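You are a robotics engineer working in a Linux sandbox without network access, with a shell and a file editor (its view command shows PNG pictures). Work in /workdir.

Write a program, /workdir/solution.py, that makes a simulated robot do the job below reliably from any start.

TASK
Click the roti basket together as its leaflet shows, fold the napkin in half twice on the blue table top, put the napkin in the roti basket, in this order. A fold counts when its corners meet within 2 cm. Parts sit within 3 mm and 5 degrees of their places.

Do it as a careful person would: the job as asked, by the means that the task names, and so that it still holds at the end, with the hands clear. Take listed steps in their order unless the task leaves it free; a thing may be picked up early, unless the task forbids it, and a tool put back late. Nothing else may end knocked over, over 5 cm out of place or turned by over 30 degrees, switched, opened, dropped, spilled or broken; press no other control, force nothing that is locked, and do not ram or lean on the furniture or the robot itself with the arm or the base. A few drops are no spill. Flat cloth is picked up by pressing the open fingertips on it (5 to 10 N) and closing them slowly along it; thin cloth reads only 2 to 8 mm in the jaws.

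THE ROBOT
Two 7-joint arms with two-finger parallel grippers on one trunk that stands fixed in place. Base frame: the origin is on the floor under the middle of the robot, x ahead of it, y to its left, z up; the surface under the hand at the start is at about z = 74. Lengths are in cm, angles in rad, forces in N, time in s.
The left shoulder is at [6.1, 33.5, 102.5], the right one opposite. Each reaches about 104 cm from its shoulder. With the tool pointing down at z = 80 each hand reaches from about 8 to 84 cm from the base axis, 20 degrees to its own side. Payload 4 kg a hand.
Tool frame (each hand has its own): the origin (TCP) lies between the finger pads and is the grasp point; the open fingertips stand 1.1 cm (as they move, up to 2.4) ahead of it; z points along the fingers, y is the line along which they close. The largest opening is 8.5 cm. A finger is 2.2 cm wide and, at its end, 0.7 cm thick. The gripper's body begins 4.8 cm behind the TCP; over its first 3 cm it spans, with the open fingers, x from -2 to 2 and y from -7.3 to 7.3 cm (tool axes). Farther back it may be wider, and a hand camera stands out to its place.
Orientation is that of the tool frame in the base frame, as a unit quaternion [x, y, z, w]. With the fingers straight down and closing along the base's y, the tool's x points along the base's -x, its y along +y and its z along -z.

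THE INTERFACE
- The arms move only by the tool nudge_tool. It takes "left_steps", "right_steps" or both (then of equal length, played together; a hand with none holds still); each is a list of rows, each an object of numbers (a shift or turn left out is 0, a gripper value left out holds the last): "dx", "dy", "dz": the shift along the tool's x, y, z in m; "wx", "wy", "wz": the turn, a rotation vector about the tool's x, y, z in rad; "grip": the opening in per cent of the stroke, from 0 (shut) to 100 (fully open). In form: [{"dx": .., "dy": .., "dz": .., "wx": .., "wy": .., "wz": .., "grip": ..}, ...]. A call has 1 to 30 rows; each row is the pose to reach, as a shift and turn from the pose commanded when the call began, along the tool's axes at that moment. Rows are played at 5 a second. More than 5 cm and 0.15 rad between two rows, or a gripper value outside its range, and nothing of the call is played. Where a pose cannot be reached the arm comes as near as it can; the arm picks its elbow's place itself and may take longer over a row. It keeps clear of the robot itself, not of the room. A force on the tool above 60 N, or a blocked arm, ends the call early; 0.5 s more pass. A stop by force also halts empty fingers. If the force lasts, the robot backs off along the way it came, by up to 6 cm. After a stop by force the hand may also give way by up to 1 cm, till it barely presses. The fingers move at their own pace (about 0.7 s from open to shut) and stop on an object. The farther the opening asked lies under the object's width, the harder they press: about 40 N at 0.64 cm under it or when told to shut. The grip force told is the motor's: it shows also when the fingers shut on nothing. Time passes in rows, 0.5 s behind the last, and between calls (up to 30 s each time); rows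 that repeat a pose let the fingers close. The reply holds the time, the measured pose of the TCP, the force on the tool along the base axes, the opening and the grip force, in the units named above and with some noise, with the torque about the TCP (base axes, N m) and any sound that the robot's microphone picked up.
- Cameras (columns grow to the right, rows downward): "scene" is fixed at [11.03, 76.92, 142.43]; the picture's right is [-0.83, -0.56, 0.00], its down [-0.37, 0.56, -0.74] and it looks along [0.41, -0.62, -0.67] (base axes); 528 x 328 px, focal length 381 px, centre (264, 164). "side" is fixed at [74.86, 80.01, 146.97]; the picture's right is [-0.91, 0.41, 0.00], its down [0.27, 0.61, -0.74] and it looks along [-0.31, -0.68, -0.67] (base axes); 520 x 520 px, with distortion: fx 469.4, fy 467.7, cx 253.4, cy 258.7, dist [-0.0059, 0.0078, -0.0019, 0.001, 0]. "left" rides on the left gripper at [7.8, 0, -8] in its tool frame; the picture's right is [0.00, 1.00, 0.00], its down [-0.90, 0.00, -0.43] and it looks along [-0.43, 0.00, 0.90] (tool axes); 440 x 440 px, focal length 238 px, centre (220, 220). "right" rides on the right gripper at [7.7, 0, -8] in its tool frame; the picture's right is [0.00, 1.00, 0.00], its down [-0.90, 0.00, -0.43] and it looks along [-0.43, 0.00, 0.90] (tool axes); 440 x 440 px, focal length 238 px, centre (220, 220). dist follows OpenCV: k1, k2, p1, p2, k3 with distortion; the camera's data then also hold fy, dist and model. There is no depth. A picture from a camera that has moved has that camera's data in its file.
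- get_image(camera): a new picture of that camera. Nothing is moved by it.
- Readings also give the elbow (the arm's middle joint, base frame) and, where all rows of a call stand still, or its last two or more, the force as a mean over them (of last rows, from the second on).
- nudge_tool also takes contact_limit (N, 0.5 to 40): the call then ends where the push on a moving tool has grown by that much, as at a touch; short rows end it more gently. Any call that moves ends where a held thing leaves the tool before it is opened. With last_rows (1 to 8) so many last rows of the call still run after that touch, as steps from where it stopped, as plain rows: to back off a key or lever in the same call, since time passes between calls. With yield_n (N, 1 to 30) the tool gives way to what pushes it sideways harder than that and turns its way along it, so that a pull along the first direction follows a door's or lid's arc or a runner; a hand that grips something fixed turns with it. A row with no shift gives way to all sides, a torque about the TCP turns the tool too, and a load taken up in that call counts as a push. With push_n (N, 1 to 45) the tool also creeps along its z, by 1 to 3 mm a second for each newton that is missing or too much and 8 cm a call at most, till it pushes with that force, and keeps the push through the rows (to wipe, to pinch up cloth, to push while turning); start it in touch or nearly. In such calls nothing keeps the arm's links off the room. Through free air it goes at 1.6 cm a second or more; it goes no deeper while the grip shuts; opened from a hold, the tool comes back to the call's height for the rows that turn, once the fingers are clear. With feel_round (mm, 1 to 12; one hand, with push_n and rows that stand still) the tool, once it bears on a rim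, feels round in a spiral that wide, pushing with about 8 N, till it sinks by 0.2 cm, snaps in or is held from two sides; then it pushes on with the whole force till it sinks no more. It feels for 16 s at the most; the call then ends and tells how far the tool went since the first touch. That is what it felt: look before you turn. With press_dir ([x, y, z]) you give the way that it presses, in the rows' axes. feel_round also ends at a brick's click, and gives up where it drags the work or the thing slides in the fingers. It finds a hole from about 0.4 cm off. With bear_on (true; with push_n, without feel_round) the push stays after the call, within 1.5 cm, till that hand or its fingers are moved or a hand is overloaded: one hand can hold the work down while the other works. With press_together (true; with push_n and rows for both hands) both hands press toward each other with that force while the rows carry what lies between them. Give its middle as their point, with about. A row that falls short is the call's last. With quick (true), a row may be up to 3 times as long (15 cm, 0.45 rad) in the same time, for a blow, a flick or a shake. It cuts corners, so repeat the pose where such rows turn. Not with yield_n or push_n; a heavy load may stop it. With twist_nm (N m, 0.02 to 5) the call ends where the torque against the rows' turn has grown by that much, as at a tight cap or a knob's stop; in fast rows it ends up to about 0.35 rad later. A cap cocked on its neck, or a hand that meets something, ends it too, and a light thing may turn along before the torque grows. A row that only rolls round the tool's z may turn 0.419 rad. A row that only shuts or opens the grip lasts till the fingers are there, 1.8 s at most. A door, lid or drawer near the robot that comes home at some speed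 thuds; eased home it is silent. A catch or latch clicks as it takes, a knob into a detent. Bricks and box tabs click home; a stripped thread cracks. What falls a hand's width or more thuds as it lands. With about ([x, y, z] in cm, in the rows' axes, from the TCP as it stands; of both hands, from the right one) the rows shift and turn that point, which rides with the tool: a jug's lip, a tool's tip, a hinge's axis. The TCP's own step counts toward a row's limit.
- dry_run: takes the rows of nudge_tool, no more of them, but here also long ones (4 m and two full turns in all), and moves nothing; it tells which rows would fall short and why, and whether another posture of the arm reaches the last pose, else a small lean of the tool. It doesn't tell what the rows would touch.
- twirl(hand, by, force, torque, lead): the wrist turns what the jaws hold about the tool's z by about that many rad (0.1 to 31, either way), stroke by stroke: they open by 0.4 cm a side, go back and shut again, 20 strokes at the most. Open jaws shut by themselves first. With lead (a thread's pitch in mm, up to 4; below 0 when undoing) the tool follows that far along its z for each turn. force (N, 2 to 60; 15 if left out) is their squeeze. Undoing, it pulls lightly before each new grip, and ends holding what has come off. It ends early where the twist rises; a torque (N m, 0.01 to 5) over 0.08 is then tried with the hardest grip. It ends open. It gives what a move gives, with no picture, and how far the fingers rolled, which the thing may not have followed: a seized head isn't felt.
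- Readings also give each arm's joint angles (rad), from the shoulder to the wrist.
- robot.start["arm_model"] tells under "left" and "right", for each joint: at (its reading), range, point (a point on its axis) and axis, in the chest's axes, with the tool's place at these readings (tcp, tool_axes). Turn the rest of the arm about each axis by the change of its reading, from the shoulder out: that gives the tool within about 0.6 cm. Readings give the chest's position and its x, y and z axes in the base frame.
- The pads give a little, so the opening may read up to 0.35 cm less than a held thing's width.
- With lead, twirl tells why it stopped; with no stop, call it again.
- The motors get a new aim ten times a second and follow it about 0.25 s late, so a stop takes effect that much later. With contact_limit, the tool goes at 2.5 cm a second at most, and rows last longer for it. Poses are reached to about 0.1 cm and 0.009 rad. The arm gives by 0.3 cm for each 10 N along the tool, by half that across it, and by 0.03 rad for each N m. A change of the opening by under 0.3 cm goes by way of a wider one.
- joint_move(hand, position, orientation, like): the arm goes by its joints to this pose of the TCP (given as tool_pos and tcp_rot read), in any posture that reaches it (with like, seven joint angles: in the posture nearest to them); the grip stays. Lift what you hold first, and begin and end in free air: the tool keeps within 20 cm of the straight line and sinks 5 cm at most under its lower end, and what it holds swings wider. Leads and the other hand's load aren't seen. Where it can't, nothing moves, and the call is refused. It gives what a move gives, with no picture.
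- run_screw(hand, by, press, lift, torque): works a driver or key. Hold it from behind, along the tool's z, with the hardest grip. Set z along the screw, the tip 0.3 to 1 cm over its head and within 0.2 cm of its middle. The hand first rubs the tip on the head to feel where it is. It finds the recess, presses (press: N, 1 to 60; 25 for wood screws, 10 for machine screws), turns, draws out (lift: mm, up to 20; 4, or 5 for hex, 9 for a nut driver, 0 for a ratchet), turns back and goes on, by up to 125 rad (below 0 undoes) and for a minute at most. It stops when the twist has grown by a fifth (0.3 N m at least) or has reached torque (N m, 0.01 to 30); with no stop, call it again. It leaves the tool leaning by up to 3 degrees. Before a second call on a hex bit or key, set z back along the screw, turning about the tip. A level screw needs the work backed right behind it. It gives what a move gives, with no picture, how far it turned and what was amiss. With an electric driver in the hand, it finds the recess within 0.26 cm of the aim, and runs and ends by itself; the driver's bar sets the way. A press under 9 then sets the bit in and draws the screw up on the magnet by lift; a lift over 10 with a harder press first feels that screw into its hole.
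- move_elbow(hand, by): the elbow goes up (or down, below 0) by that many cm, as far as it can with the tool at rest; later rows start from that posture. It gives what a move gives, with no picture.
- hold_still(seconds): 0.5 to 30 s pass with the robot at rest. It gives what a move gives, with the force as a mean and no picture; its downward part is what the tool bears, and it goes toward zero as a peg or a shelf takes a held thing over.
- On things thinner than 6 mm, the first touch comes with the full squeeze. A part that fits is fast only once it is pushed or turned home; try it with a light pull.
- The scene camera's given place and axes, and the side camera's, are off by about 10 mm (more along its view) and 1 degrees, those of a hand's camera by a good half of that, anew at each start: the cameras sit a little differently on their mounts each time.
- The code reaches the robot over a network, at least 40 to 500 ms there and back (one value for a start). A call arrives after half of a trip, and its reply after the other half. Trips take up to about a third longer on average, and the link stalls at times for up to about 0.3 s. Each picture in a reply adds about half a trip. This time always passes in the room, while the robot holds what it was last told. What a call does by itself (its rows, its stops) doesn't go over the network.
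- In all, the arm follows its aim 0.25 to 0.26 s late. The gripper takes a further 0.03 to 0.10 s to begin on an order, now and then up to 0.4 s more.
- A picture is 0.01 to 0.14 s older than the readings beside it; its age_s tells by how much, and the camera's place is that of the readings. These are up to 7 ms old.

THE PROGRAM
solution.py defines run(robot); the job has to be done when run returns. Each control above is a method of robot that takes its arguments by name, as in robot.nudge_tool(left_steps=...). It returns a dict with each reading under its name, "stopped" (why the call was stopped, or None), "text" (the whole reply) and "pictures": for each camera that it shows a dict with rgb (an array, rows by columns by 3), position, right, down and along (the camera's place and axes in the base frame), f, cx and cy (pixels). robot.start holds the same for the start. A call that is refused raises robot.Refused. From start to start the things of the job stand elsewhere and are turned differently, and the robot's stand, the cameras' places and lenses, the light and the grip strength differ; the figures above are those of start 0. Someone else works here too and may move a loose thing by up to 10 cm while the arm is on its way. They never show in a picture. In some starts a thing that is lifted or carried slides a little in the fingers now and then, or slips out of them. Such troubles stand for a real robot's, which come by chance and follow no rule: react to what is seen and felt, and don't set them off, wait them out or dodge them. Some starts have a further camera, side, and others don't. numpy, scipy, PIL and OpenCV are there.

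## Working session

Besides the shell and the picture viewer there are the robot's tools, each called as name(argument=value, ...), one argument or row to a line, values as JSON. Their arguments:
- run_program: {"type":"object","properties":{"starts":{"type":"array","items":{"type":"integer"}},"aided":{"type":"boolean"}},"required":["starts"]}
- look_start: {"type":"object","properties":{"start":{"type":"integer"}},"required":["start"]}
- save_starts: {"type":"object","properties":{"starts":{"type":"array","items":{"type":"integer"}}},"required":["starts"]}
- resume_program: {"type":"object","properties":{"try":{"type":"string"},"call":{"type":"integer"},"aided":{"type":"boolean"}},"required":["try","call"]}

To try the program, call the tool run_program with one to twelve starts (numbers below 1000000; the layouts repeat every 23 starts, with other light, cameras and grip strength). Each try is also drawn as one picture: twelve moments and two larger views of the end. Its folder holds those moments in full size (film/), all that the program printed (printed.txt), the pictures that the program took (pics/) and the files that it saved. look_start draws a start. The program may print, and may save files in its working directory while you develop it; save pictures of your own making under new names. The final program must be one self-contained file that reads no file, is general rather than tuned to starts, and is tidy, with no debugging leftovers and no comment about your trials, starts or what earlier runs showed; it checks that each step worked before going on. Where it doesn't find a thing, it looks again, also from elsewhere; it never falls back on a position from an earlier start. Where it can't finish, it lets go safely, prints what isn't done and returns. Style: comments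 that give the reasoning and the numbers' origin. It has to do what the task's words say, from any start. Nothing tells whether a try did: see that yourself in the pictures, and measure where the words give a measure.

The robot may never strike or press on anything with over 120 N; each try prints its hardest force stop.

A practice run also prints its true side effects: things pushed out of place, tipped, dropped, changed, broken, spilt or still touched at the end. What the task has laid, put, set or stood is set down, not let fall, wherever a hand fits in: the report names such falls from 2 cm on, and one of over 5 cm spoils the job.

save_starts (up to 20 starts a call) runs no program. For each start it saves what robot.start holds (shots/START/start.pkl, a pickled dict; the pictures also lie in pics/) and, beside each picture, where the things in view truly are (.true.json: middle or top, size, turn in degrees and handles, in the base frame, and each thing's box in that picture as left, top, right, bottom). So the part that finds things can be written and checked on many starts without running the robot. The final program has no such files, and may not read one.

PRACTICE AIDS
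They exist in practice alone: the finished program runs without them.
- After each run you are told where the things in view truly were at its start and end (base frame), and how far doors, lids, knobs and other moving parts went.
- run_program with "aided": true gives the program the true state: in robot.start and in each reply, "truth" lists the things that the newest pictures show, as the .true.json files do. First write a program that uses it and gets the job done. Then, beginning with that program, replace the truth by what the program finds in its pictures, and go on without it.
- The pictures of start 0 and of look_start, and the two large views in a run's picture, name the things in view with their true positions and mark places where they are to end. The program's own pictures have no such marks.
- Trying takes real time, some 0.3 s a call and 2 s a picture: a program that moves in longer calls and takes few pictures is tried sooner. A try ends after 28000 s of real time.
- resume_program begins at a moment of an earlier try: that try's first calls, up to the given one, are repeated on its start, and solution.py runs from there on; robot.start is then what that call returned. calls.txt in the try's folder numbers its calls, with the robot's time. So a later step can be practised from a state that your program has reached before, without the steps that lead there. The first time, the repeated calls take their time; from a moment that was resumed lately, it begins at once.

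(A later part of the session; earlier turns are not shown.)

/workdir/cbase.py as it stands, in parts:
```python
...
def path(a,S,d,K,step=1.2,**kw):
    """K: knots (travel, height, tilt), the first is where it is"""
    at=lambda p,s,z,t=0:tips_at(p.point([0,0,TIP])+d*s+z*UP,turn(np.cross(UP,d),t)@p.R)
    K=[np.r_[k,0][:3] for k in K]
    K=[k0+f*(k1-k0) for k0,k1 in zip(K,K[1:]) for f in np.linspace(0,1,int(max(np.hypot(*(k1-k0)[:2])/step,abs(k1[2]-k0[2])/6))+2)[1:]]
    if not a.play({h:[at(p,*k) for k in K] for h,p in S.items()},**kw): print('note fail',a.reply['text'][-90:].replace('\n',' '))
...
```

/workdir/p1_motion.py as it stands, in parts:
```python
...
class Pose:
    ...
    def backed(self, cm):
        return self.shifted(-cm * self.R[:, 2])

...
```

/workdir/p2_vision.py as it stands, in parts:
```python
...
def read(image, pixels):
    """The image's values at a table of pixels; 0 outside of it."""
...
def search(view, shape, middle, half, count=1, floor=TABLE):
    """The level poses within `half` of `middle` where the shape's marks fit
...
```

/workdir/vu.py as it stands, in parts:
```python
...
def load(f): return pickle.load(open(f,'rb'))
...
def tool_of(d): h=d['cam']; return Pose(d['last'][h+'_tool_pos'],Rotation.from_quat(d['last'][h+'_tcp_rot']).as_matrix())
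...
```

View /workdir/v.png

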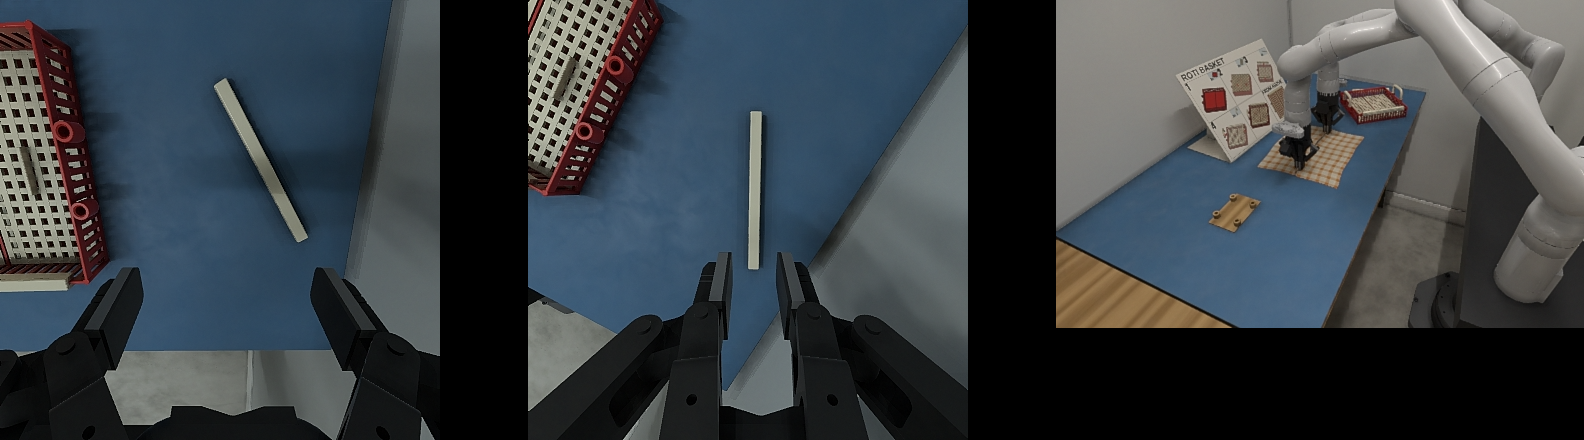

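View /workdir/runs/057_start650/film/04_350s.png

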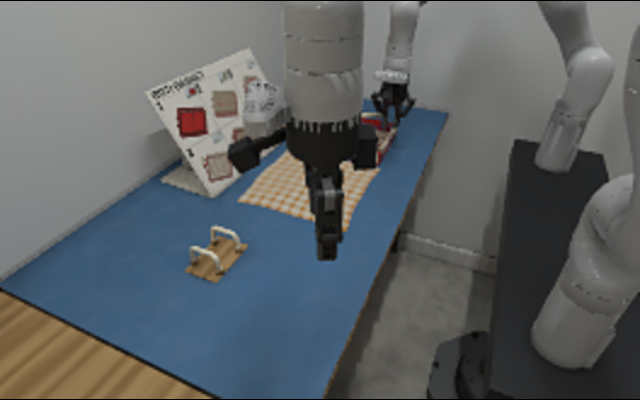

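```bash
cd /workdir; cat > t72.py <<'E'
exec(open('vu.py').read())
rows=[]
for run in sorted(glob.glob('runs/05[3-7]_start*')):
    best=(99,)
    be=(99,)
    for f in glob.glob(run+'/*_r.pkl'):
        d=load(f)
        if d['bounds'][1] is None: continue
        w=tool_of(d).backed(30.95).p; g=w[1]-d['bounds'][1]
        best=min(best,(round(g,1),os.path.basename(f)))
        be=min(be,(round(d['last']['right_elbow'][1]-d['bounds'][1],1),os.path.basename(f)))
    if best[0]<99: rows.append((best,be,run))
for r in sorted(rows)[:14]: print(r)
print(sorted(r[1][0] for r in rows)[:10])
E
python t72.py; for r in 053 054 055 057; do for d in runs/${r}_start*; do [ -f $d/log.txt ] && echo "$(basename $d) $(grep EDGE $d/log.txt | awk '{printf "%s:%s ",$2,$3}') | $(grep 'ST flat' $d/log.txt | cut -c10-62) | $(grep 'ST end' $d/log.txt | cut -c10-18)"; done; done
```

```text
((np.float64(3.7), '055_felt_r.pkl'), (np.float64(11.5), '055_felt_r.pkl'), 'runs/057_start650')
((np.float64(6.8), '043_approach_r.pkl'), (np.float64(8.1), '044_approach_r.pkl'), 'runs/053_start512')
((np.float64(7.6), '043_approach_r.pkl'), (np.float64(9.4), '044_approach_r.pkl'), 'runs/055_start627')
((np.float64(9.1), '056_insert_r.pkl'), (np.float64(25.3), '056_insert_r.pkl'), 'runs/057_start656')
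((np.float64(9.9), '061_insert_r.pkl'), (np.float64(11.2), '063_in_r.pkl'), 'runs/054_start622')
((np.float64(10.0), '046_insert_r.pkl'), (np.float64(23.9), '046_insert_r.pkl'), 'runs/057_start654')
((np.float64(10.0), '053_insert_r.pkl'), (np.float64(11.1), '053_insert_r.pkl'), 'runs/057_start657')
((np.float64(10.0), '056_insert_r.pkl'), (np.float64(11.0), '058_in_r.pkl'), 'runs/054_start599')
((np.float64(10.1), '062_insert_r.pkl'), (np.float64(9.8), '064_in_r.pkl'), 'runs/054_start576')
((np.float64(10.5), '049_approach_r.pkl'), (np.float64(24.5), '050_approach_r.pkl'), 'runs/053_start504')
((np.float64(10.6), '059_insert_r.pkl'), (np.float64(12.7), '059_insert_r.pkl'), 'runs/053_start507')
((np.float64(10.7), '053_insert_r.pkl'), (np.float64(11.2), '053_insert_r.pkl'), 'runs/055_start634')
((np.float64(11.0), '056_insert_r.pkl'), (np.float64(10.4), '058_in_r.pkl'), 'runs/054_start553')
((np.float64(11.5), '052_insert_r.pkl'), (np.float64(20.7), '052_insert_r.pkl'), 'runs/055_start631')
[np.float64(5.0), np.float64(7.4), np.float64(8.1), np.float64(9.4), np.float64(9.8), np.float64(10.1), np.float64(10.4), np.float64(11.0), np.float64(11.1), np.float64(11.2)]
053_start504  |  max 1.3 t [-0.8 -0.1  0.5] r [-0.6 -0.4 -0.7] z [0.1 |  max 0.8 
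053_start505  |  max 0.8 t [-0.1  0.6  0.5] r [-0.3 -0.1 -0.6] z [0.1 |  max 1.0 
053_start506  |  max 1.6 t [0.3 1.1 0.1] r [ 0.3  0.6 -0.7] z [0.1 0. |  max 1.6 
053_start507  |  max 5.0 t [ 0.5  4.3 -0.7] r [-1.  -0.8 -1.5] z [0.1 |  max 6.2 
053_start508  |  max 0.8 t [-0.2  0.6  0.4] r [-0.2  0.  -0.6] z [0.1 |  max 1.1 
053_start509  |  max 0.8 t [-0.4  0.3  0.2] r [-0.2  0.  -0.6] z [0.1 | 
053_start510  |  max 1.0 t [-0.4  0.6  0.5] r [-0.6 -0.4 -0.8] z [0.1 |  max 1.0 
053_start511  |  max 1.2 t [-0.5  0.4  0.6] r [-0.4 -0.2 -0.8] z [0.1 |  max 1.2 
053_start512  |  max 1.4 t [-0.   1.1  0.2] r [ 0.3  0.4 -0.6] z [0.1 |  max 1.9 
053_start513  |  max 1.8 t [0.7 1.8 0.2] r [-0.3 -0.  -0.6] z [0.1 0. |  max 2.7 
053_start514  |  max 1.3 t [0.2 1.3 0.3] r [-0.3 -0.3 -0.7] z [0.1 0. |  max 1.4 
053_start515  |  max 0.9 t [-0.4  0.4  0.3] r [-0.6 -0.4 -0.8] z [0.1 |  max 4.3 
054_start553 174.5:0.03 175.5:0.01 176.5:0.04 177.5:0.11 178.5:0.3  |  max 1.1 t [-0.7 -0.2  0.3] r [-0.3 -0.1 -0.7] z [0.1 | 
054_start568 174.5:0.05 175.5:0.07 176.5:0.05 177.5:0.15  |  max 1.4 t [-1.  -0.3  0.3] r [-0.3 -0.2 -0.7] z [0.1 | 
054_start576 174.5:0.06 175.5:0.14 176.5:0.23  |  max 1.7 t [-1.3 -0.6  0.3] r [-0.2  0.1 -0.7] z [0.1 | 
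054_start591 174.5:0.19  |  max 2.2 t [-1.5 -0.7  0.6] r [-0.2  0.1 -0.7] z [0.1 | 
054_start599 174.5:0.13 175.5:0.15 176.5:0.28  |  max 1.4 t [-1.2 -0.4  0.2] r [-0.2  0.1 -0.7] z [0.1 | 
054_start614 174.5:0.75  |  max 1.4 t [-1.1 -0.1  0.2] r [-0.   0.4 -0.6] z [0.1 | 
054_start620 174.5:0.02 175.5:0.05 176.5:0.07 177.5:0.27  |  max 1.6 t [-1.  -0.4  0.5] r [-0.2  0.1 -0.6] z [0.1 | 
054_start621 174.5:0.05 175.5:0.03 176.5:0.14 177.5:0.32  |  max 1.4 t [-1.  -0.2  0.3] r [-0.3 -0.1 -0.7] z [0.1 | 
054_start622 174.5:0.02 175.5:0.01 176.5:0.01 177.5:0.02 178.5:0.16  |  max 1.1 t [-0.5  0.2  0.6] r [-0.7 -0.5 -0.8] z [0.1 | 
054_start623 174.5:-0.0 175.5:-0.01 176.5:0.09 177.5:0.23  |  max 1.2 t [-0.9 -0.3  0.2] r [-0.2 -0.  -0.6] z [0.1 | 
054_start624 174.5:0.04 175.5:0.03 176.5:0.12 177.5:0.19  |  max 1.4 t [-0.9 -0.2  0.4] r [-0.5 -0.2 -0.7] z [0.1 | 
054_start625 174.5:0.09 175.5:0.17 176.5:0.41  |  max 1.2 t [-0.8  0.3  0.3] r [-0.5 -0.3 -0.7] z [0.1 | 
055_start626 175.5:0.02 176.5:0.04 177.5:0.11 178.5:0.09 179.5:0.31  |  max 1.0 t [-0.6  0.1  0.3] r [-0.4 -0.1 -0.7] z [0.1 |  max 1.1 
055_start627 175.5:1.05  |  max 2.3 t [-0.6  1.1 -0. ] r [-0.7  0.9 -0.7] z [0.1 |  max 1.8 
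055_start628 175.5:0.03 176.5:0.09 177.5:0.23 178.5:0.44  |  max 0.9 t [-0.4  0.5  0.4] r [-0.4 -0.2 -0.8] z [0.1 |  max 0.9 
055_start629 175.5:0.05 176.5:0.08 177.5:0.14 178.5:0.31 179.5:0.52  |  max 0.7 t [-0.2  0.3  0.2] r [-0.4 -0.1 -0.6] z [0.1 |  max 1.3 
055_start630 175.5:0.27 176.5:0.34  |  max 1.6 t [-1.2 -0.4  0.2] r [-0.1  0.1 -0.8] z [0.1 |  max 1.6 
055_start631 175.5:0.6  |  max 1.2 t [-1.   0.1  0.1] r [-0.3  0.  -0.8] z [0.1 |  max 1.3 
055_start632 175.5:0.05 176.5:0.08 177.5:0.19 178.5:0.36  |  max 1.0 t [-0.8  0.   0.2] r [-0.5 -0.1 -0.7] z [0.1 |  max 0.9 
055_start633 175.5:0.28 176.5:0.3 177.5:0.49  |  max 1.5 t [-0.9  0.2  0.6] r [-0.5 -0.3 -0.7] z [0.1 |  max 1.0 
055_start634 175.5:0.06 176.5:0.18 177.5:0.34  |  max 1.2 t [-0.9 -0.3  0.2] r [-0.2 -0.  -0.7] z [0.1 |  max 0.9 
055_start635 175.5:1.13  |  max 1.6 t [-1.1 -0.2  0.1] r [ 0.3  0.8 -0.7] z [0.1 |  max 0.8 
055_start636 175.5:0.92  |  max 1.3 t [-0.9  0.1  0.2] r [ 0.1  0.5 -0.6] z [0.1 |  max 0.9 
055_start637 175.5:0.08 176.5:0.28 177.5:0.36  |  max 0.9 t [-0.3  0.3  0.5] r [-0.6 -0.3 -0.8] z [0.1 |  max 1.1 
057_start650 175.5:0.03 176.5:0.02 177.5:0.04 178.5:0.05 179.5:0.02  |  max 1.0 t [-0.5  0.   0.5] r [-0.7 -0.6 -0.7] z [0.1 |  max 1.4 
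057_start651 175.5:0.5  |  max 1.1 t [-0.7  0.4  0.3] r [-0.5 -0.3 -0.8] z [0.1 |  max 1.3 
057_start652 175.5:0.07 176.5:0.06 177.5:0.2 178.5:0.36  |  max 1.0 t [-0.5  0.4  0.4] r [-0.7 -0.3 -0.8] z [0.1 |  max 0.9 
057_start653 175.5:0.01 176.5:0.04 177.5:0.09 178.5:0.11 179.5:0.22  |  max 1.0 t [-0.5  0.   0.5] r [-0.5 -0.3 -0.7] z [0.1 |  max 0.9 
057_start654 175.5:0.02 176.5:0.04 177.5:0.17 178.5:0.29 179.5:0.38  |  max 1.1 t [-0.6  0.2  0.3] r [-0.4 -0.1 -0.8] z [0.1 |  max 1.4 
057_start655 175.5:0.05 176.5:0.1 177.5:0.21 178.5:0.45  |  max 0.8 t [-0.3  0.4  0.3] r [-0.4 -0.2 -0.7] z [0.1 |  max 1.0 
057_start656 175.5:1.04  |  max 1.4 t [0.2 1.1 0.1] r [ 0.1  0.2 -0.8] z [0.1 0. |  max 1.4 
057_start657 175.5:0.03 176.5:0.05 177.5:0.07 178.5:0.09 179.5:0.4  |  max 1.0 t [-0.2  0.7  0.6] r [-0.7 -0.4 -0.7] z [0.1 |  max 0.8 
057_start658 175.5:0.13 176.5:0.24 177.5:0.42  |  max 1.3 t [-0.8 -0.1  0.4] r [-0.2 -0.  -0.7] z [0.1 |  max 1.2 
057_start659 175.5:0.04 176.5:0.06 177.5:0.08 178.5:0.18 179.5:0.28  |  max 0.9 t [-0.4  0.3  0.5] r [-0.6 -0.3 -0.6] z [0.1 |  max 0.9 
057_start660 175.5:0.97  |  max 1.2 t [-0.3  0.8  0.2] r [-0.1  0.2 -0.6] z [0.1 |  max 0.9 
057_start661 175.5:0.02 176.5:0.02 177.5:0.03 178.5:0.05 179.5:0.06  |  max 3.1 t [-3.1 -1.7 -0.5] r [0.1 1.2 0. ] z [0.1 0. |  max 2.5 
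```

```bash
cd /workdir; cat > t73.py <<'E'
import glob,re,ast,numpy as np
np.set_printoptions(precision=1,suppress=True,linewidth=200,floatmode='fixed',sign=' ')
for run in sorted(glob.glob('runs/05[0-7]_start*')):
    try: L=open(run+'/log.txt').read().splitlines()
    except: continue
    N=[l for l in L if l.startswith('NAP')]; M=[l for l in L if l.startswith('== napkin')]
    if len(N)<4 or not any('fold1' in l for l in N): continue
    C=lambda l:np.array(ast.literal_eval(re.search(r'\[\[.*?\]\]',l).group(0)))
    k=[i for i,l in enumerate(N) if 'fold1' in l][0]
    p=C(N[k-3]); f=C(N[k])
    v=[np.array(x.split(),float) for x in re.findall(r'\[([^\]]*)\]',M[-1])]
    m,l,r=v[:3]; ac=(l-r)/np.linalg.norm(l-r); fw=np.cross(ac,[0,0,1])
    # order corners: near-left, near-right, far-right, far-left
    key=[(-1,1),(-1,-1),(1,-1),(1,1)]; idx=[np.argmax((p-m)@(a*fw+b*ac)) for a,b in key]; p=p[idx]; f=f[idx]
    x=(p-l)@fw
    print(run[5:],'pinch L',x[[0,3]],'R',x[[1,2]],'| fold1 D-A',(f[3]-f[0])[:2],'C-B',(f[2]-f[1])[:2],'skew %5.1f'%((f[1,0]+f[2,0]-f[0,0]-f[3,0])/2),re.search(r'top \S+',N[k]).group(0),re.search(r'op .*',N[k-3]).group(0),[l[10:18] for l in L if l.startswith('ST flat')])
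E
python t73.py
```

```text
052_start401 pinch L [-14.0  12.8] R [-13.2  13.5] | fold1 D-A [-0.3 -0.4] C-B [ 0.2 -0.2] skew  -0.0 top 76.0 op 75.5 d [26.82 26.72 30.35 30.34 40.88 40.04] op [0.16, 0.14] []
052_start402 pinch L [-13.8  12.7] R [-13.4  13.6] | fold1 D-A [-0.6 -0.2] C-B [ 0.3 -0.1] skew   0.4 top 76.1 op 75.6 d [26.48 26.99 30.33 30.28 40.82 40.  ] op [0.18, 0.21] []
052_start403 pinch L [-13.9  12.5] R [-13.4  14.0] | fold1 D-A [-0.6 -0.3] C-B [ 0.3 -0.1] skew   0.5 top 76.3 op 75.6 d [26.42 27.32 30.33 30.19 40.94 39.98] op [0.18, 0.14] []
052_start404 pinch L [-13.7  12.9] R [-13.2  13.5] | fold1 D-A [-0.4 -0.5] C-B [ 0.2 -0.2] skew   0.4 top 76.2 op 75.5 d [26.6  26.71 30.33 30.23 40.82 39.86] op [0.49, 0.2] []
052_start405 pinch L [-13.6  12.8] R [-13.6  13.5] | fold1 D-A [-0.6 -0.2] C-B [ 0.3  0.0] skew   0.6 top 76.2 op 75.6 d [26.4  27.1  30.31 30.24 40.82 39.97] op [0.19, 0.22] []
052_start406 pinch L [-13.6  13.1] R [-13.5  13.3] | fold1 D-A [-0.4 -0.5] C-B [ 0.2  0.1] skew   0.3 top 76.2 op 75.6 d [26.71 26.81 30.33 30.33 40.89 40.  ] op [0.21, 0.18] []
052_start407 pinch L [-13.5  13.0] R [-13.6  13.8] | fold1 D-A [-0.3 -0.6] C-B [ 0.1  0.0] skew   0.1 top 76.1 op 75.6 d [26.51 27.42 30.2  30.34 41.04 40.03] op [0.19, 0.15] []
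052_start408 pinch L [-13.6  12.9] R [-13.3  13.6] | fold1 D-A [-0.6 -0.2] C-B [ 0.3 -0.1] skew   0.3 top 76.2 op 75.6 d [26.51 26.91 30.32 30.34 40.82 40.  ] op [0.16, 0.15] []
052_start409 pinch L [-13.7  13.0] R [-13.5  13.8] | fold1 D-A [-0.5 -0.3] C-B [ 0.3  0.1] skew   0.2 top 76.2 op 75.6 d [26.61 27.31 30.31 30.24 40.88 40.19] op [0.19, 0.22] []
052_start410 pinch L [-13.9  12.9] R [-13.5  13.7] | fold1 D-A [-0.6 -0.3] C-B [ 0.3 -0.1] skew   0.4 top 76.0 op 75.6 d [26.81 27.21 30.23 30.25 40.95 40.14] op [0.19, 0.17] []
052_start411 pinch L [-14.3  12.5] R [-13.3  13.6] | fold1 D-A [-0.3 -0.6] C-B [ 0.2  0.0] skew   0.4 top 76.2 op 75.6 d [26.72 26.92 30.26 30.27 40.94 39.93] op [0.17, 0.2] []
053_start504 pinch L [-14.1  12.7] R [-13.4  14.0] | fold1 D-A [-0.6 -0.2] C-B [ 0.3 -0.1] skew   0.4 top 76.1 op 75.6 d [26.72 27.32 30.35 30.29 41.15 40.06] op [0.2, 0.19] ['max 1.3 ']
053_start505 pinch L [-13.9  12.8] R [-13.3  13.5] | fold1 D-A [-0.6 -0.2] C-B [ 0.3 -0.1] skew   0.3 top 76.2 op 75.6 d [26.72 26.72 30.35 30.25 40.8  40.  ] op [0.24, 0.17] ['max 0.8 ']
053_start506 pinch L [-13.7  12.9] R [-13.3  13.4] | fold1 D-A [-0.4 -0.6] C-B [ 0.4  0.3] skew   0.4 top 76.2 op 75.6 d [26.61 26.71 30.24 30.25 40.81 39.82] op [0.18, 0.21] ['max 1.6 ']
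053_start507 pinch L [-13.6  13.0] R [-12.8  11.8] | fold1 D-A [-0.5 -1.7] C-B [-1.0 -1.2] skew  -1.4 top 76.5 op 76.1 d [26.7  24.6  30.34 30.21 40.55 38.77] op [0.14, 0.16] ['max 5.0 ']
053_start508 pinch L [-13.6  13.0] R [-13.5  13.5] | fold1 D-A [-0.7 -0.2] C-B [ 0.4 -0.1] skew   0.4 top 76.1 op 75.6 d [26.61 27.01 30.33 30.25 40.95 39.94] op [0.21, 0.2] ['max 0.8 ']
053_start509 pinch L [-13.9  12.8] R [-13.4  13.4] | fold1 D-A [-0.4 -0.4] C-B [ 0.3  0.1] skew   0.3 top 76.2 op 75.6 d [26.71 26.81 30.34 30.34 40.88 40.03] op [0.21, 0.17] ['max 0.8 ']
053_start510 pinch L [-13.7  12.7] R [-13.5  13.8] | fold1 D-A [-0.7 -0.3] C-B [ 0.3 -0.2] skew   0.3 top 76.1 op 75.6 d [26.42 27.32 30.33 30.28 40.94 40.04] op [0.16, 0.16] ['max 1.0 ']
053_start511 pinch L [-13.8  13.1] R [-13.3  13.6] | fold1 D-A [-0.6 -0.3] C-B [ 0.3 -0.1] skew   0.6 top 76.1 op 75.5 d [26.9  26.9  30.33 30.23 41.03 39.97] op [0.18, 0.21] ['max 1.2 ']
053_start512 pinch L [-13.8  12.9] R [-13.3  13.5] | fold1 D-A [-0.2 -0.6] C-B [ 0.2  0.2] skew   0.3 top 76.2 op 75.6 d [26.7  26.8  30.22 30.33 40.89 39.91] op [0.19, 0.19] ['max 1.4 ']
053_start513 pinch L [-13.6  12.9] R [-13.8  13.5] | fold1 D-A [-0.4 -0.4] C-B [ 0.3  0.1] skew   0.2 top 76.2 op 75.6 d [26.55 27.25 30.34 30.21 40.9  40.09] op [0.2, 0.2] ['max 1.8 ']
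053_start514 pinch L [-14.0  12.7] R [-13.3  13.9] | fold1 D-A [-0.3 -0.5] C-B [ 0.2  0.1] skew   0.1 top 76.1 op 75.6 d [26.66 27.27 30.3  30.25 40.95 40.12] op [0.18, 0.17] ['max 1.3 ']
053_start515 pinch L [-13.9  12.9] R [-13.2  13.5] | fold1 D-A [-0.4 -0.5] C-B [ 0.3  0.1] skew   0.3 top 76.0 op 75.6 d [26.81 26.71 30.24 30.24 40.88 39.87] op [0.16, 0.2] ['max 0.9 ']
054_start553 pinch L [-13.8  12.9] R [-13.3  13.5] | fold1 D-A [-0.5 -0.4] C-B [ 0.3  0.2] skew   0.3 top 76.2 op 75.6 d [26.72 26.83 30.25 30.06 40.73 39.92] op [0.21, 0.21] ['max 1.1 ']
054_start568 pinch L [-13.9  12.9] R [-13.3  13.4] | fold1 D-A [-0.4 -0.4] C-B [ 0.2  0.0] skew   0.4 top 76.2 op 75.6 d [26.76 26.75 30.3  30.2  40.86 39.9 ] op [0.2, 0.19] ['max 1.4 ']
054_start576 pinch L [-13.7  12.9] R [-13.5  13.5] | fold1 D-A [-0.6 -0.4] C-B [ 0.3  0.0] skew   0.4 top 76.2 op 75.6 d [26.62 27.02 30.24 30.07 40.8  39.9 ] op [0.16, 0.16] ['max 1.7 ']
054_start591 pinch L [-13.9  12.7] R [-13.3  13.7] | fold1 D-A [-0.8 -0.1] C-B [ 0.5  0.0] skew   0.6 top 76.4 op 75.6 d [26.62 27.02 30.29 30.26 40.92 39.96] op [0.15, 0.15] ['max 2.2 ']
054_start599 pinch L [-13.8  12.9] R [-13.4  13.5] | fold1 D-A [-0.5 -0.4] C-B [ 0.4  0.2] skew   0.2 top 76.2 op 75.6 d [26.71 26.92 30.25 30.06 40.87 39.82] op [0.19, 0.16] ['max 1.4 ']
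054_start614 pinch L [-14.0  12.8] R [-13.4  13.5] | fold1 D-A [-0.6 -0.3] C-B [ 0.3  0.0] skew   0.4 top 76.2 op 75.6 d [26.73 26.83 30.29 30.28 40.88 39.96] op [0.15, 0.16] ['max 1.4 ']
054_start620 pinch L [-13.5  12.9] R [-13.5  13.6] | fold1 D-A [-0.6 -0.1] C-B [ 0.3  0.0] skew   0.4 top 76.2 op 75.6 d [26.4  27.1  30.21 30.24 40.82 39.91] op [0.23, 0.21] ['max 1.6 ']
054_start621 pinch L [-13.8  13.1] R [-13.6  13.3] | fold1 D-A [-0.4 -0.5] C-B [ 0.2  0.0] skew   0.3 top 76.2 op 75.6 d [26.9  26.91 30.33 30.23 40.96 40.05] op [0.17, 0.22] ['max 1.4 ']
054_start622 pinch L [-13.7  13.1] R [-13.1  13.5] | fold1 D-A [-0.8 -0.2] C-B [ 0.4  0.1] skew   0.4 top 76.1 op 75.6 d [26.82 26.62 30.27 30.15 40.8  39.86] op [0.16, 0.17] ['max 1.1 ']
054_start623 pinch L [-13.8  12.8] R [-13.4  13.5] | fold1 D-A [-0.4 -0.5] C-B [ 0.3  0.1] skew   0.4 top 76.1 op 75.6 d [26.61 26.91 30.33 30.25 40.88 39.95] op [0.22, 0.19] ['max 1.2 ']
054_start624 pinch L [-13.6  12.8] R [-13.3  13.6] | fold1 D-A [-0.6 -0.3] C-B [ 0.3 -0.2] skew   0.4 top 76.1 op 75.6 d [26.41 26.91 30.32 30.24 40.75 39.94] op [0.19, 0.22] ['max 1.4 ']
054_start625 pinch L [-13.7  12.9] R [-13.4  13.9] | fold1 D-A [-0.6 -0.3] C-B [ 0.3 -0.1] skew   0.4 top 76.0 op 75.6 d [26.62 27.32 30.34 30.28 41.01 40.12] op [0.21, 0.19] ['max 1.2 ']
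055_start626 pinch L [-13.8  12.9] R [-13.5  13.5] | fold1 D-A [-0.4 -0.4] C-B [ 0.3 -0.1] skew   0.5 top 76.2 op 75.6 d [26.7  27.   30.22 30.33 40.96 39.97] op [0.18, 0.22] ['max 1.0 ']
055_start627 pinch L [-13.5  13.1] R [-13.1  12.3] | fold1 D-A [-0.5 -0.4] C-B [ 2.2 -0.5] skew  -1.4 top 75.9 op 75.5 d [26.7  25.4  30.32 30.3  40.25 39.67] op [0.12, 0.15] ['max 2.3 ']
055_start628 pinch L [-13.8  12.7] R [-13.6  13.6] | fold1 D-A [-0.6 -0.4] C-B [ 0.3 -0.2] skew   0.3 top 76.1 op 75.6 d [26.55 27.24 30.33 30.21 41.01 39.96] op [0.22, 0.21] ['max 0.9 ']
055_start629 pinch L [-13.8  12.8] R [-13.6  13.6] | fold1 D-A [-0.6 -0.3] C-B [ 0.3 -0.1] skew   0.4 top 76.2 op 75.6 d [26.64 27.14 30.37 30.31 41.01 40.06] op [0.2, 0.15] ['max 0.7 ']
055_start630 pinch L [-13.8  12.6] R [-13.4  13.6] | fold1 D-A [-0.4 -0.5] C-B [ 0.1  0.1] skew   0.4 top 76.1 op 75.6 d [26.41 27.01 30.33 30.26 40.88 39.89] op [0.18, 0.17] ['max 1.6 ']
055_start631 pinch L [-13.7  13.1] R [-13.5  13.8] | fold1 D-A [-0.4 -0.5] C-B [ 0.2  0.1] skew   0.6 top 76.1 op 75.6 d [26.8  27.31 30.32 30.25 41.16 40.05] op [0.18, 0.19] ['max 1.2 ']
055_start632 pinch L [-13.7  13.1] R [-13.6  13.6] | fold1 D-A [-0.5 -0.4] C-B [ 0.2  0.0] skew   0.4 top 76.2 op 75.6 d [26.87 27.17 30.32 30.25 41.03 40.14] op [0.16, 0.15] ['max 1.0 ']
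055_start633 pinch L [-13.9  12.7] R [-13.6  13.7] | fold1 D-A [-0.6 -0.3] C-B [ 0.3 -0.1] skew   0.2 top 76.2 op 75.6 d [26.61 27.31 30.32 30.26 41.02 40.08] op [0.14, 0.18] ['max 1.5 ']
055_start634 pinch L [-13.8  12.7] R [-13.4  13.4] | fold1 D-A [-0.5 -0.4] C-B [ 0.2  0.0] skew   0.5 top 76.2 op 75.6 d [26.51 26.81 30.33 30.25 40.81 39.89] op [0.16, 0.18] ['max 1.2 ']
055_start635 pinch L [-13.8  13.0] R [-13.4  13.5] | fold1 D-A [-0.3 -0.6] C-B [ 0.1  0.1] skew   0.3 top 76.2 op 75.6 d [26.81 26.91 30.23 30.24 40.88 40.  ] op [0.2, 0.24] ['max 1.6 ']
055_start636 pinch L [-14.0  12.8] R [-13.3  13.5] | fold1 D-A [-0.4 -0.5] C-B [ 0.4  0.3] skew   0.5 top 76.0 op 75.6 d [26.82 26.82 30.25 30.25 40.94 39.9 ] op [0.16, 0.16] ['max 1.3 ']
055_start637 pinch L [-13.9  13.0] R [-13.5  13.5] | fold1 D-A [-0.7 -0.2] C-B [ 0.4 -0.1] skew   0.3 top 76.0 op 75.6 d [26.85 27.05 30.31 30.3  40.98 40.12] op [0.18, 0.2] ['max 0.9 ']
057_start650 pinch L [-14.0  12.7] R [-13.1  13.6] | fold1 D-A [-0.7 -0.3] C-B [ 0.3 -0.2] skew   0.3 top 76.1 op 75.5 d [26.71 26.61 30.24 30.24 40.81 39.81] op [0.19, 0.23] ['max 1.0 ']
057_start651 pinch L [-14.0  12.8] R [-13.5  13.5] | fold1 D-A [-0.5 -0.4] C-B [ 0.3  0.0] skew   0.5 top 76.2 op 75.6 d [26.73 27.03 30.21 30.21 40.91 39.96] op [0.17, 0.2] ['max 1.1 ']
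057_start652 pinch L [-13.7  12.7] R [-13.4  13.3] | fold1 D-A [-0.8 -0.2] C-B [ 0.3 -0.1] skew   0.4 top 76.2 op 75.5 d [26.43 26.73 30.37 30.29 40.8  39.84] op [0.17, 0.16] ['max 1.0 ']
057_start653 pinch L [-13.7  13.0] R [-13.3  13.5] | fold1 D-A [-0.6 -0.2] C-B [ 0.4  0.0] skew   0.7 top 76.1 op 75.5 d [26.7  26.81 30.33 30.23 40.89 39.92] op [0.16, 0.19] ['max 1.0 ']
057_start654 pinch L [-13.6  13.1] R [-13.7  13.5] | fold1 D-A [-0.6 -0.4] C-B [ 0.3 -0.1] skew   0.8 top 76.1 op 75.6 d [26.7  27.2  30.32 30.34 41.03 40.11] op [0.17, 0.17] ['max 1.1 ']
057_start655 pinch L [-13.8  12.8] R [-13.4  13.5] | fold1 D-A [-0.5 -0.3] C-B [ 0.3  0.0] skew   0.3 top 76.2 op 75.6 d [26.58 26.87 30.33 30.36 40.88 39.98] op [0.22, 0.19] ['max 0.8 ']
057_start656 pinch L [-13.7  12.9] R [-13.6  13.6] | fold1 D-A [-0.4 -0.6] C-B [ 0.2  0.2] skew   0.2 top 76.2 op 75.6 d [26.61 27.21 30.32 30.35 41.02 40.08] op [0.18, 0.18] ['max 1.4 ']
057_start657 pinch L [-13.8  12.8] R [-13.0  13.7] | fold1 D-A [-0.8 -0.2] C-B [ 0.3 -0.1] skew   0.2 top 76.1 op 75.6 d [26.62 26.72 30.35 30.26 40.87 39.86] op [0.21, 0.21] ['max 1.0 ']
057_start658 pinch L [-13.7  12.7] R [-13.6  13.3] | fold1 D-A [-0.7 -0.2] C-B [ 0.4 -0.1] skew   0.6 top 76.1 op 75.5 d [26.4  26.9  30.22 30.24 40.75 39.85] op [0.19, 0.16] ['max 1.3 ']
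057_start659 pinch L [-13.7  12.9] R [-13.6  13.7] | fold1 D-A [-0.8 -0.1] C-B [ 0.5  0.0] skew   0.4 top 76.1 op 75.6 d [26.61 27.31 30.32 30.25 40.95 40.14] op [0.2, 0.17] ['max 0.9 ']
057_start660 pinch L [-13.5  12.7] R [-13.6  13.6] | fold1 D-A [-0.5 -0.3] C-B [ 0.3 -0.1] skew   0.5 top 76.0 op 75.6 d [26.26 27.27 30.27 30.28 40.83 39.98] op [0.16, 0.16] ['max 1.2 ']
057_start661 pinch L [-13.4  12.6] R [-13.4  13.4] | fold1 D-A [ 0.6 -1.2] C-B [ 0.4 -0.9] skew   2.2 top 76.8 op 75.5 d [26.   26.81 30.32 30.16 40.75 39.53] op [0.2, 0.19] ['max 3.1 ']
```

```bash
cd /workdir; ls runs/057_start661 | grep png | sed -n '45,75p' | tr '\n' ' '; grep NAP runs/057_start650/log.txt | head -3 | cut -c1-200; grep NAP runs/055_start627/log.txt | head -4 | cut -c1-200; grep NAP runs/053_start507/log.txt | head -4 | cut -c1-200;  sed -n 85,97p runs/057_start661/log.txt | cut -c1-200
```

```text
045_move_basket_r.png 046_approach_r.png 047_approach_r.png 048_pick_r.png 049_insert_r.png 050_insert_r.png 051_in_r.png 052_approach_r.png 053_approach_r.png 054_approach_r.png 055_approach_r.png 056_pick_r.png 057_insert_r.png 058_insert_r.png 059_in_r.png 060_look_down_r.png 061_check_unmoved_r.png 062_pinch.png 063_carry.png 064_carry.png 065_look_down_l.png 066_fold1.png 067_carry.png 068_left_edge_r.png 069_carry.png 070_left_edge_r.png 071_carry.png 072_left_edge_r.png 073_carry.png 074_left_edge_r.png 075_carry.png NAP pinch 567.3 [[52.1, 20.4, 74.1], [53.7, -9.8, 74.1], [80.3, -9.1, 74.2], [78.8, 21.1, 74.1]] top 75.5 d [26.71 26.61 30.24 30.24 40.81 39.81] op [0.19, 0.23]
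NAP carry 572.6 [[67.1, 17.5, 77.2], [66.5, -12.7, 77.3], [67.1, -12.9, 77.2], [68.8, 16.7, 77.8]] top 92.3 d [ 1.97  0.64 30.21 29.65 30.4  29.49] op [0.19, 0.23]
NAP carry 584.6 [[60.1, 17.6, 74.1], [59.9, -12.7, 74.1], [60.2, -12.8, 74.2], [59.5, 17.3, 74.2]] top 76.1 d [ 0.68  0.33 30.3  30.11 30.4  30.  ] op [0.19, 0.23]
NAP pinch 542.4 [[52.5, 20.5, 74.1], [53.6, -9.8, 74.1], [79.0, -9.8, 74.2], [79.2, 20.5, 74.1]] top 75.5 d [26.7  25.4  30.32 30.3  40.25 39.67] op [0.12, 0.15]
NAP carry 546.6 [[67.7, 17.7, 77.3], [66.1, -11.6, 78.1], [68.5, -13.0, 78.3], [68.1, 16.5, 77.8]] top 92.4 d [ 1.36  2.79 29.35 29.51 30.73 28.17] op [0.12, 0.15]
NAP carry 557.9 [[59.4, 17.6, 74.1], [57.1, -12.5, 74.1], [58.8, -13.0, 74.1], [59.0, 17.1, 74.2]] top 76.1 d [ 0.65  1.77 30.19 30.1  30.61 29.66] op [0.12, 0.15]
NAP fold1 566.7 [[59.2, 16.9, 74.1], [56.5, -13.2, 74.1], [58.7, -13.7, 74.2], [58.7, 16.5, 74.2]] top 75.9 d [ 0.65  2.26 30.22 30.2  30.6  29.78] op [8.5, 0.15]
NAP pinch 427.4 [[49.3, 1.4, 74.1], [52.2, -28.8, 74.1], [76.8, -28.4, 74.1], [76.0, 1.8, 74.1]] top 76.1 d [26.7  24.6  30.34 30.21 40.55 38.77] op [0.14, 0.16]
NAP carry 432.1 [[62.3, 16.3, 77.0], [61.5, -13.5, 77.5], [63.0, -15.3, 79.7], [63.5, 14.2, 77.4]] top 92.9 d [ 2.45  3.21 29.81 29.59 31.72 27.77] op [0.14, 0.16]
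NAP carry 443.4 [[55.2, 16.4, 74.1], [54.3, -13.9, 74.1], [53.3, -15.2, 74.2], [54.7, 14.8, 74.2]] top 76.6 d [ 1.68  1.64 30.31 30.03 31.66 28.7 ] op [0.14, 0.16]
NAP fold1 451.4 [[55.1, 16.0, 74.1], [54.0, -14.4, 74.1], [53.0, -15.6, 74.2], [54.6, 14.3, 74.2]] top 76.5 d [ 1.77  1.57 30.42 29.94 31.67 28.71] op [8.48, 0.16]
   057 refine basket sup 0.91/0.85 moved 0.21 err [-0.02 -0.02  0.06] 0.4 tilt 0.1/0
   058 confirm basket sup 0.95 moved 0.02 err [-0.04 -0.02  0.05] 0.4 tilt 0.1/0
    ! r 366.4 [ 67.59 -32.21  84.11] F [-0.2, 0.3, 0.5] stopped in row 9 (right hand):  by as much as was asked; the commanded pose now lies on th []
    ! r 370.2 [ 67.64 -32.15  83.06] F [0.0, 0.6, 1.7] stopped in row 4 (right hand): it sank and bears again, or is held from two sides; the com ['heard: snap']
RES handle #0 OK short -0.02 F [0.0, 0.6, 1.7] true [0.04 0.03 0.  ] 0 tilt 0
== napkin [62.06 -7.38 74.1 ] [61.89  3.6  74.1 ] [ 62.71 -19.44  74.1 ] err [-0.07  0.2  -0.03] [ 0.44 -3.95  0.  ] [-0.09  3.26 -0.05]
UNMOVED 3870 0.8855376344965689
NAP pinch 405.8 [[48.3, 7.5, 74.1], [49.4, -22.8, 74.1], [76.2, -22.2, 74.2], [74.3, 7.9, 74.1]] top 75.5 d [26.   26.81 30.32 30.16 40.75 39.53] op [0.2, 0.19]
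NAP carry 409.9 [[65.5, 17.5, 77.7], [67.0, -12.5, 77.6], [68.0, -12.5, 77.4], [67.6, 15.5, 78.0]] top 92.5 d [ 2.92  1.02 30.04 28.01 30.11 28.01] op [0.2, 0.19]
NAP carry 420.9 [[57.0, 18.3, 74.1], [59.2, -11.9, 74.1], [59.7, -12.7, 74.2], [57.4, 17.2, 74.2]] top 76.1 d [ 1.17  0.95 30.28 29.99 31.12 29.16] op [0.2, 0.19]
SIDES [15.43 31.34]
NAP fold1 433.2 [[57.0, 18.2, 74.1], [59.3, -12.0, 74.1], [59.7, -12.9, 74.2], [57.6, 17.0, 74.2]] top 76.8 d [ 1.35  0.99 30.29 29.97 31.22 29.05] op [8.52, 0.19]
NAP carry 440.9 [[57.0, 18.2, 74.1], [62.1, 12.4, 74.2], [61.9, 14.5, 74.1], [57.6, 17.3, 74.1]] top 79.2 d [1.08 2.11 7.72 5.13 6.14 6.65] op [8.52, 0.19]
```

```bash
cd /workdir; python - <<'E'
import cv2,numpy as np,glob
R='runs/057_start661/'
def g(f,z=1,c=None):
    im=cv2.imread(f); 
    if c: im=im[c[1]:c[3],c[0]:c[2]]
    return cv2.resize(im,(520,520),interpolation=cv2.INTER_CUBIC)
c=(160,20,380,240)
top=[g(R+'061_check_unmoved_r.png'),g(R+'062_pinch.png',c=c),g(R+'063_carry.png',c=c)]
bot=[g(R+'064_carry.png',c=c),g(R+'065_look_down_l.png'),g(glob.glob('runs/057_start660/*look_down_l.png')[-1])]
cv2.imwrite('v.png',np.vstack([np.hstack(top),np.hstack(bot)]))
E
```

```text
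(no output)
```

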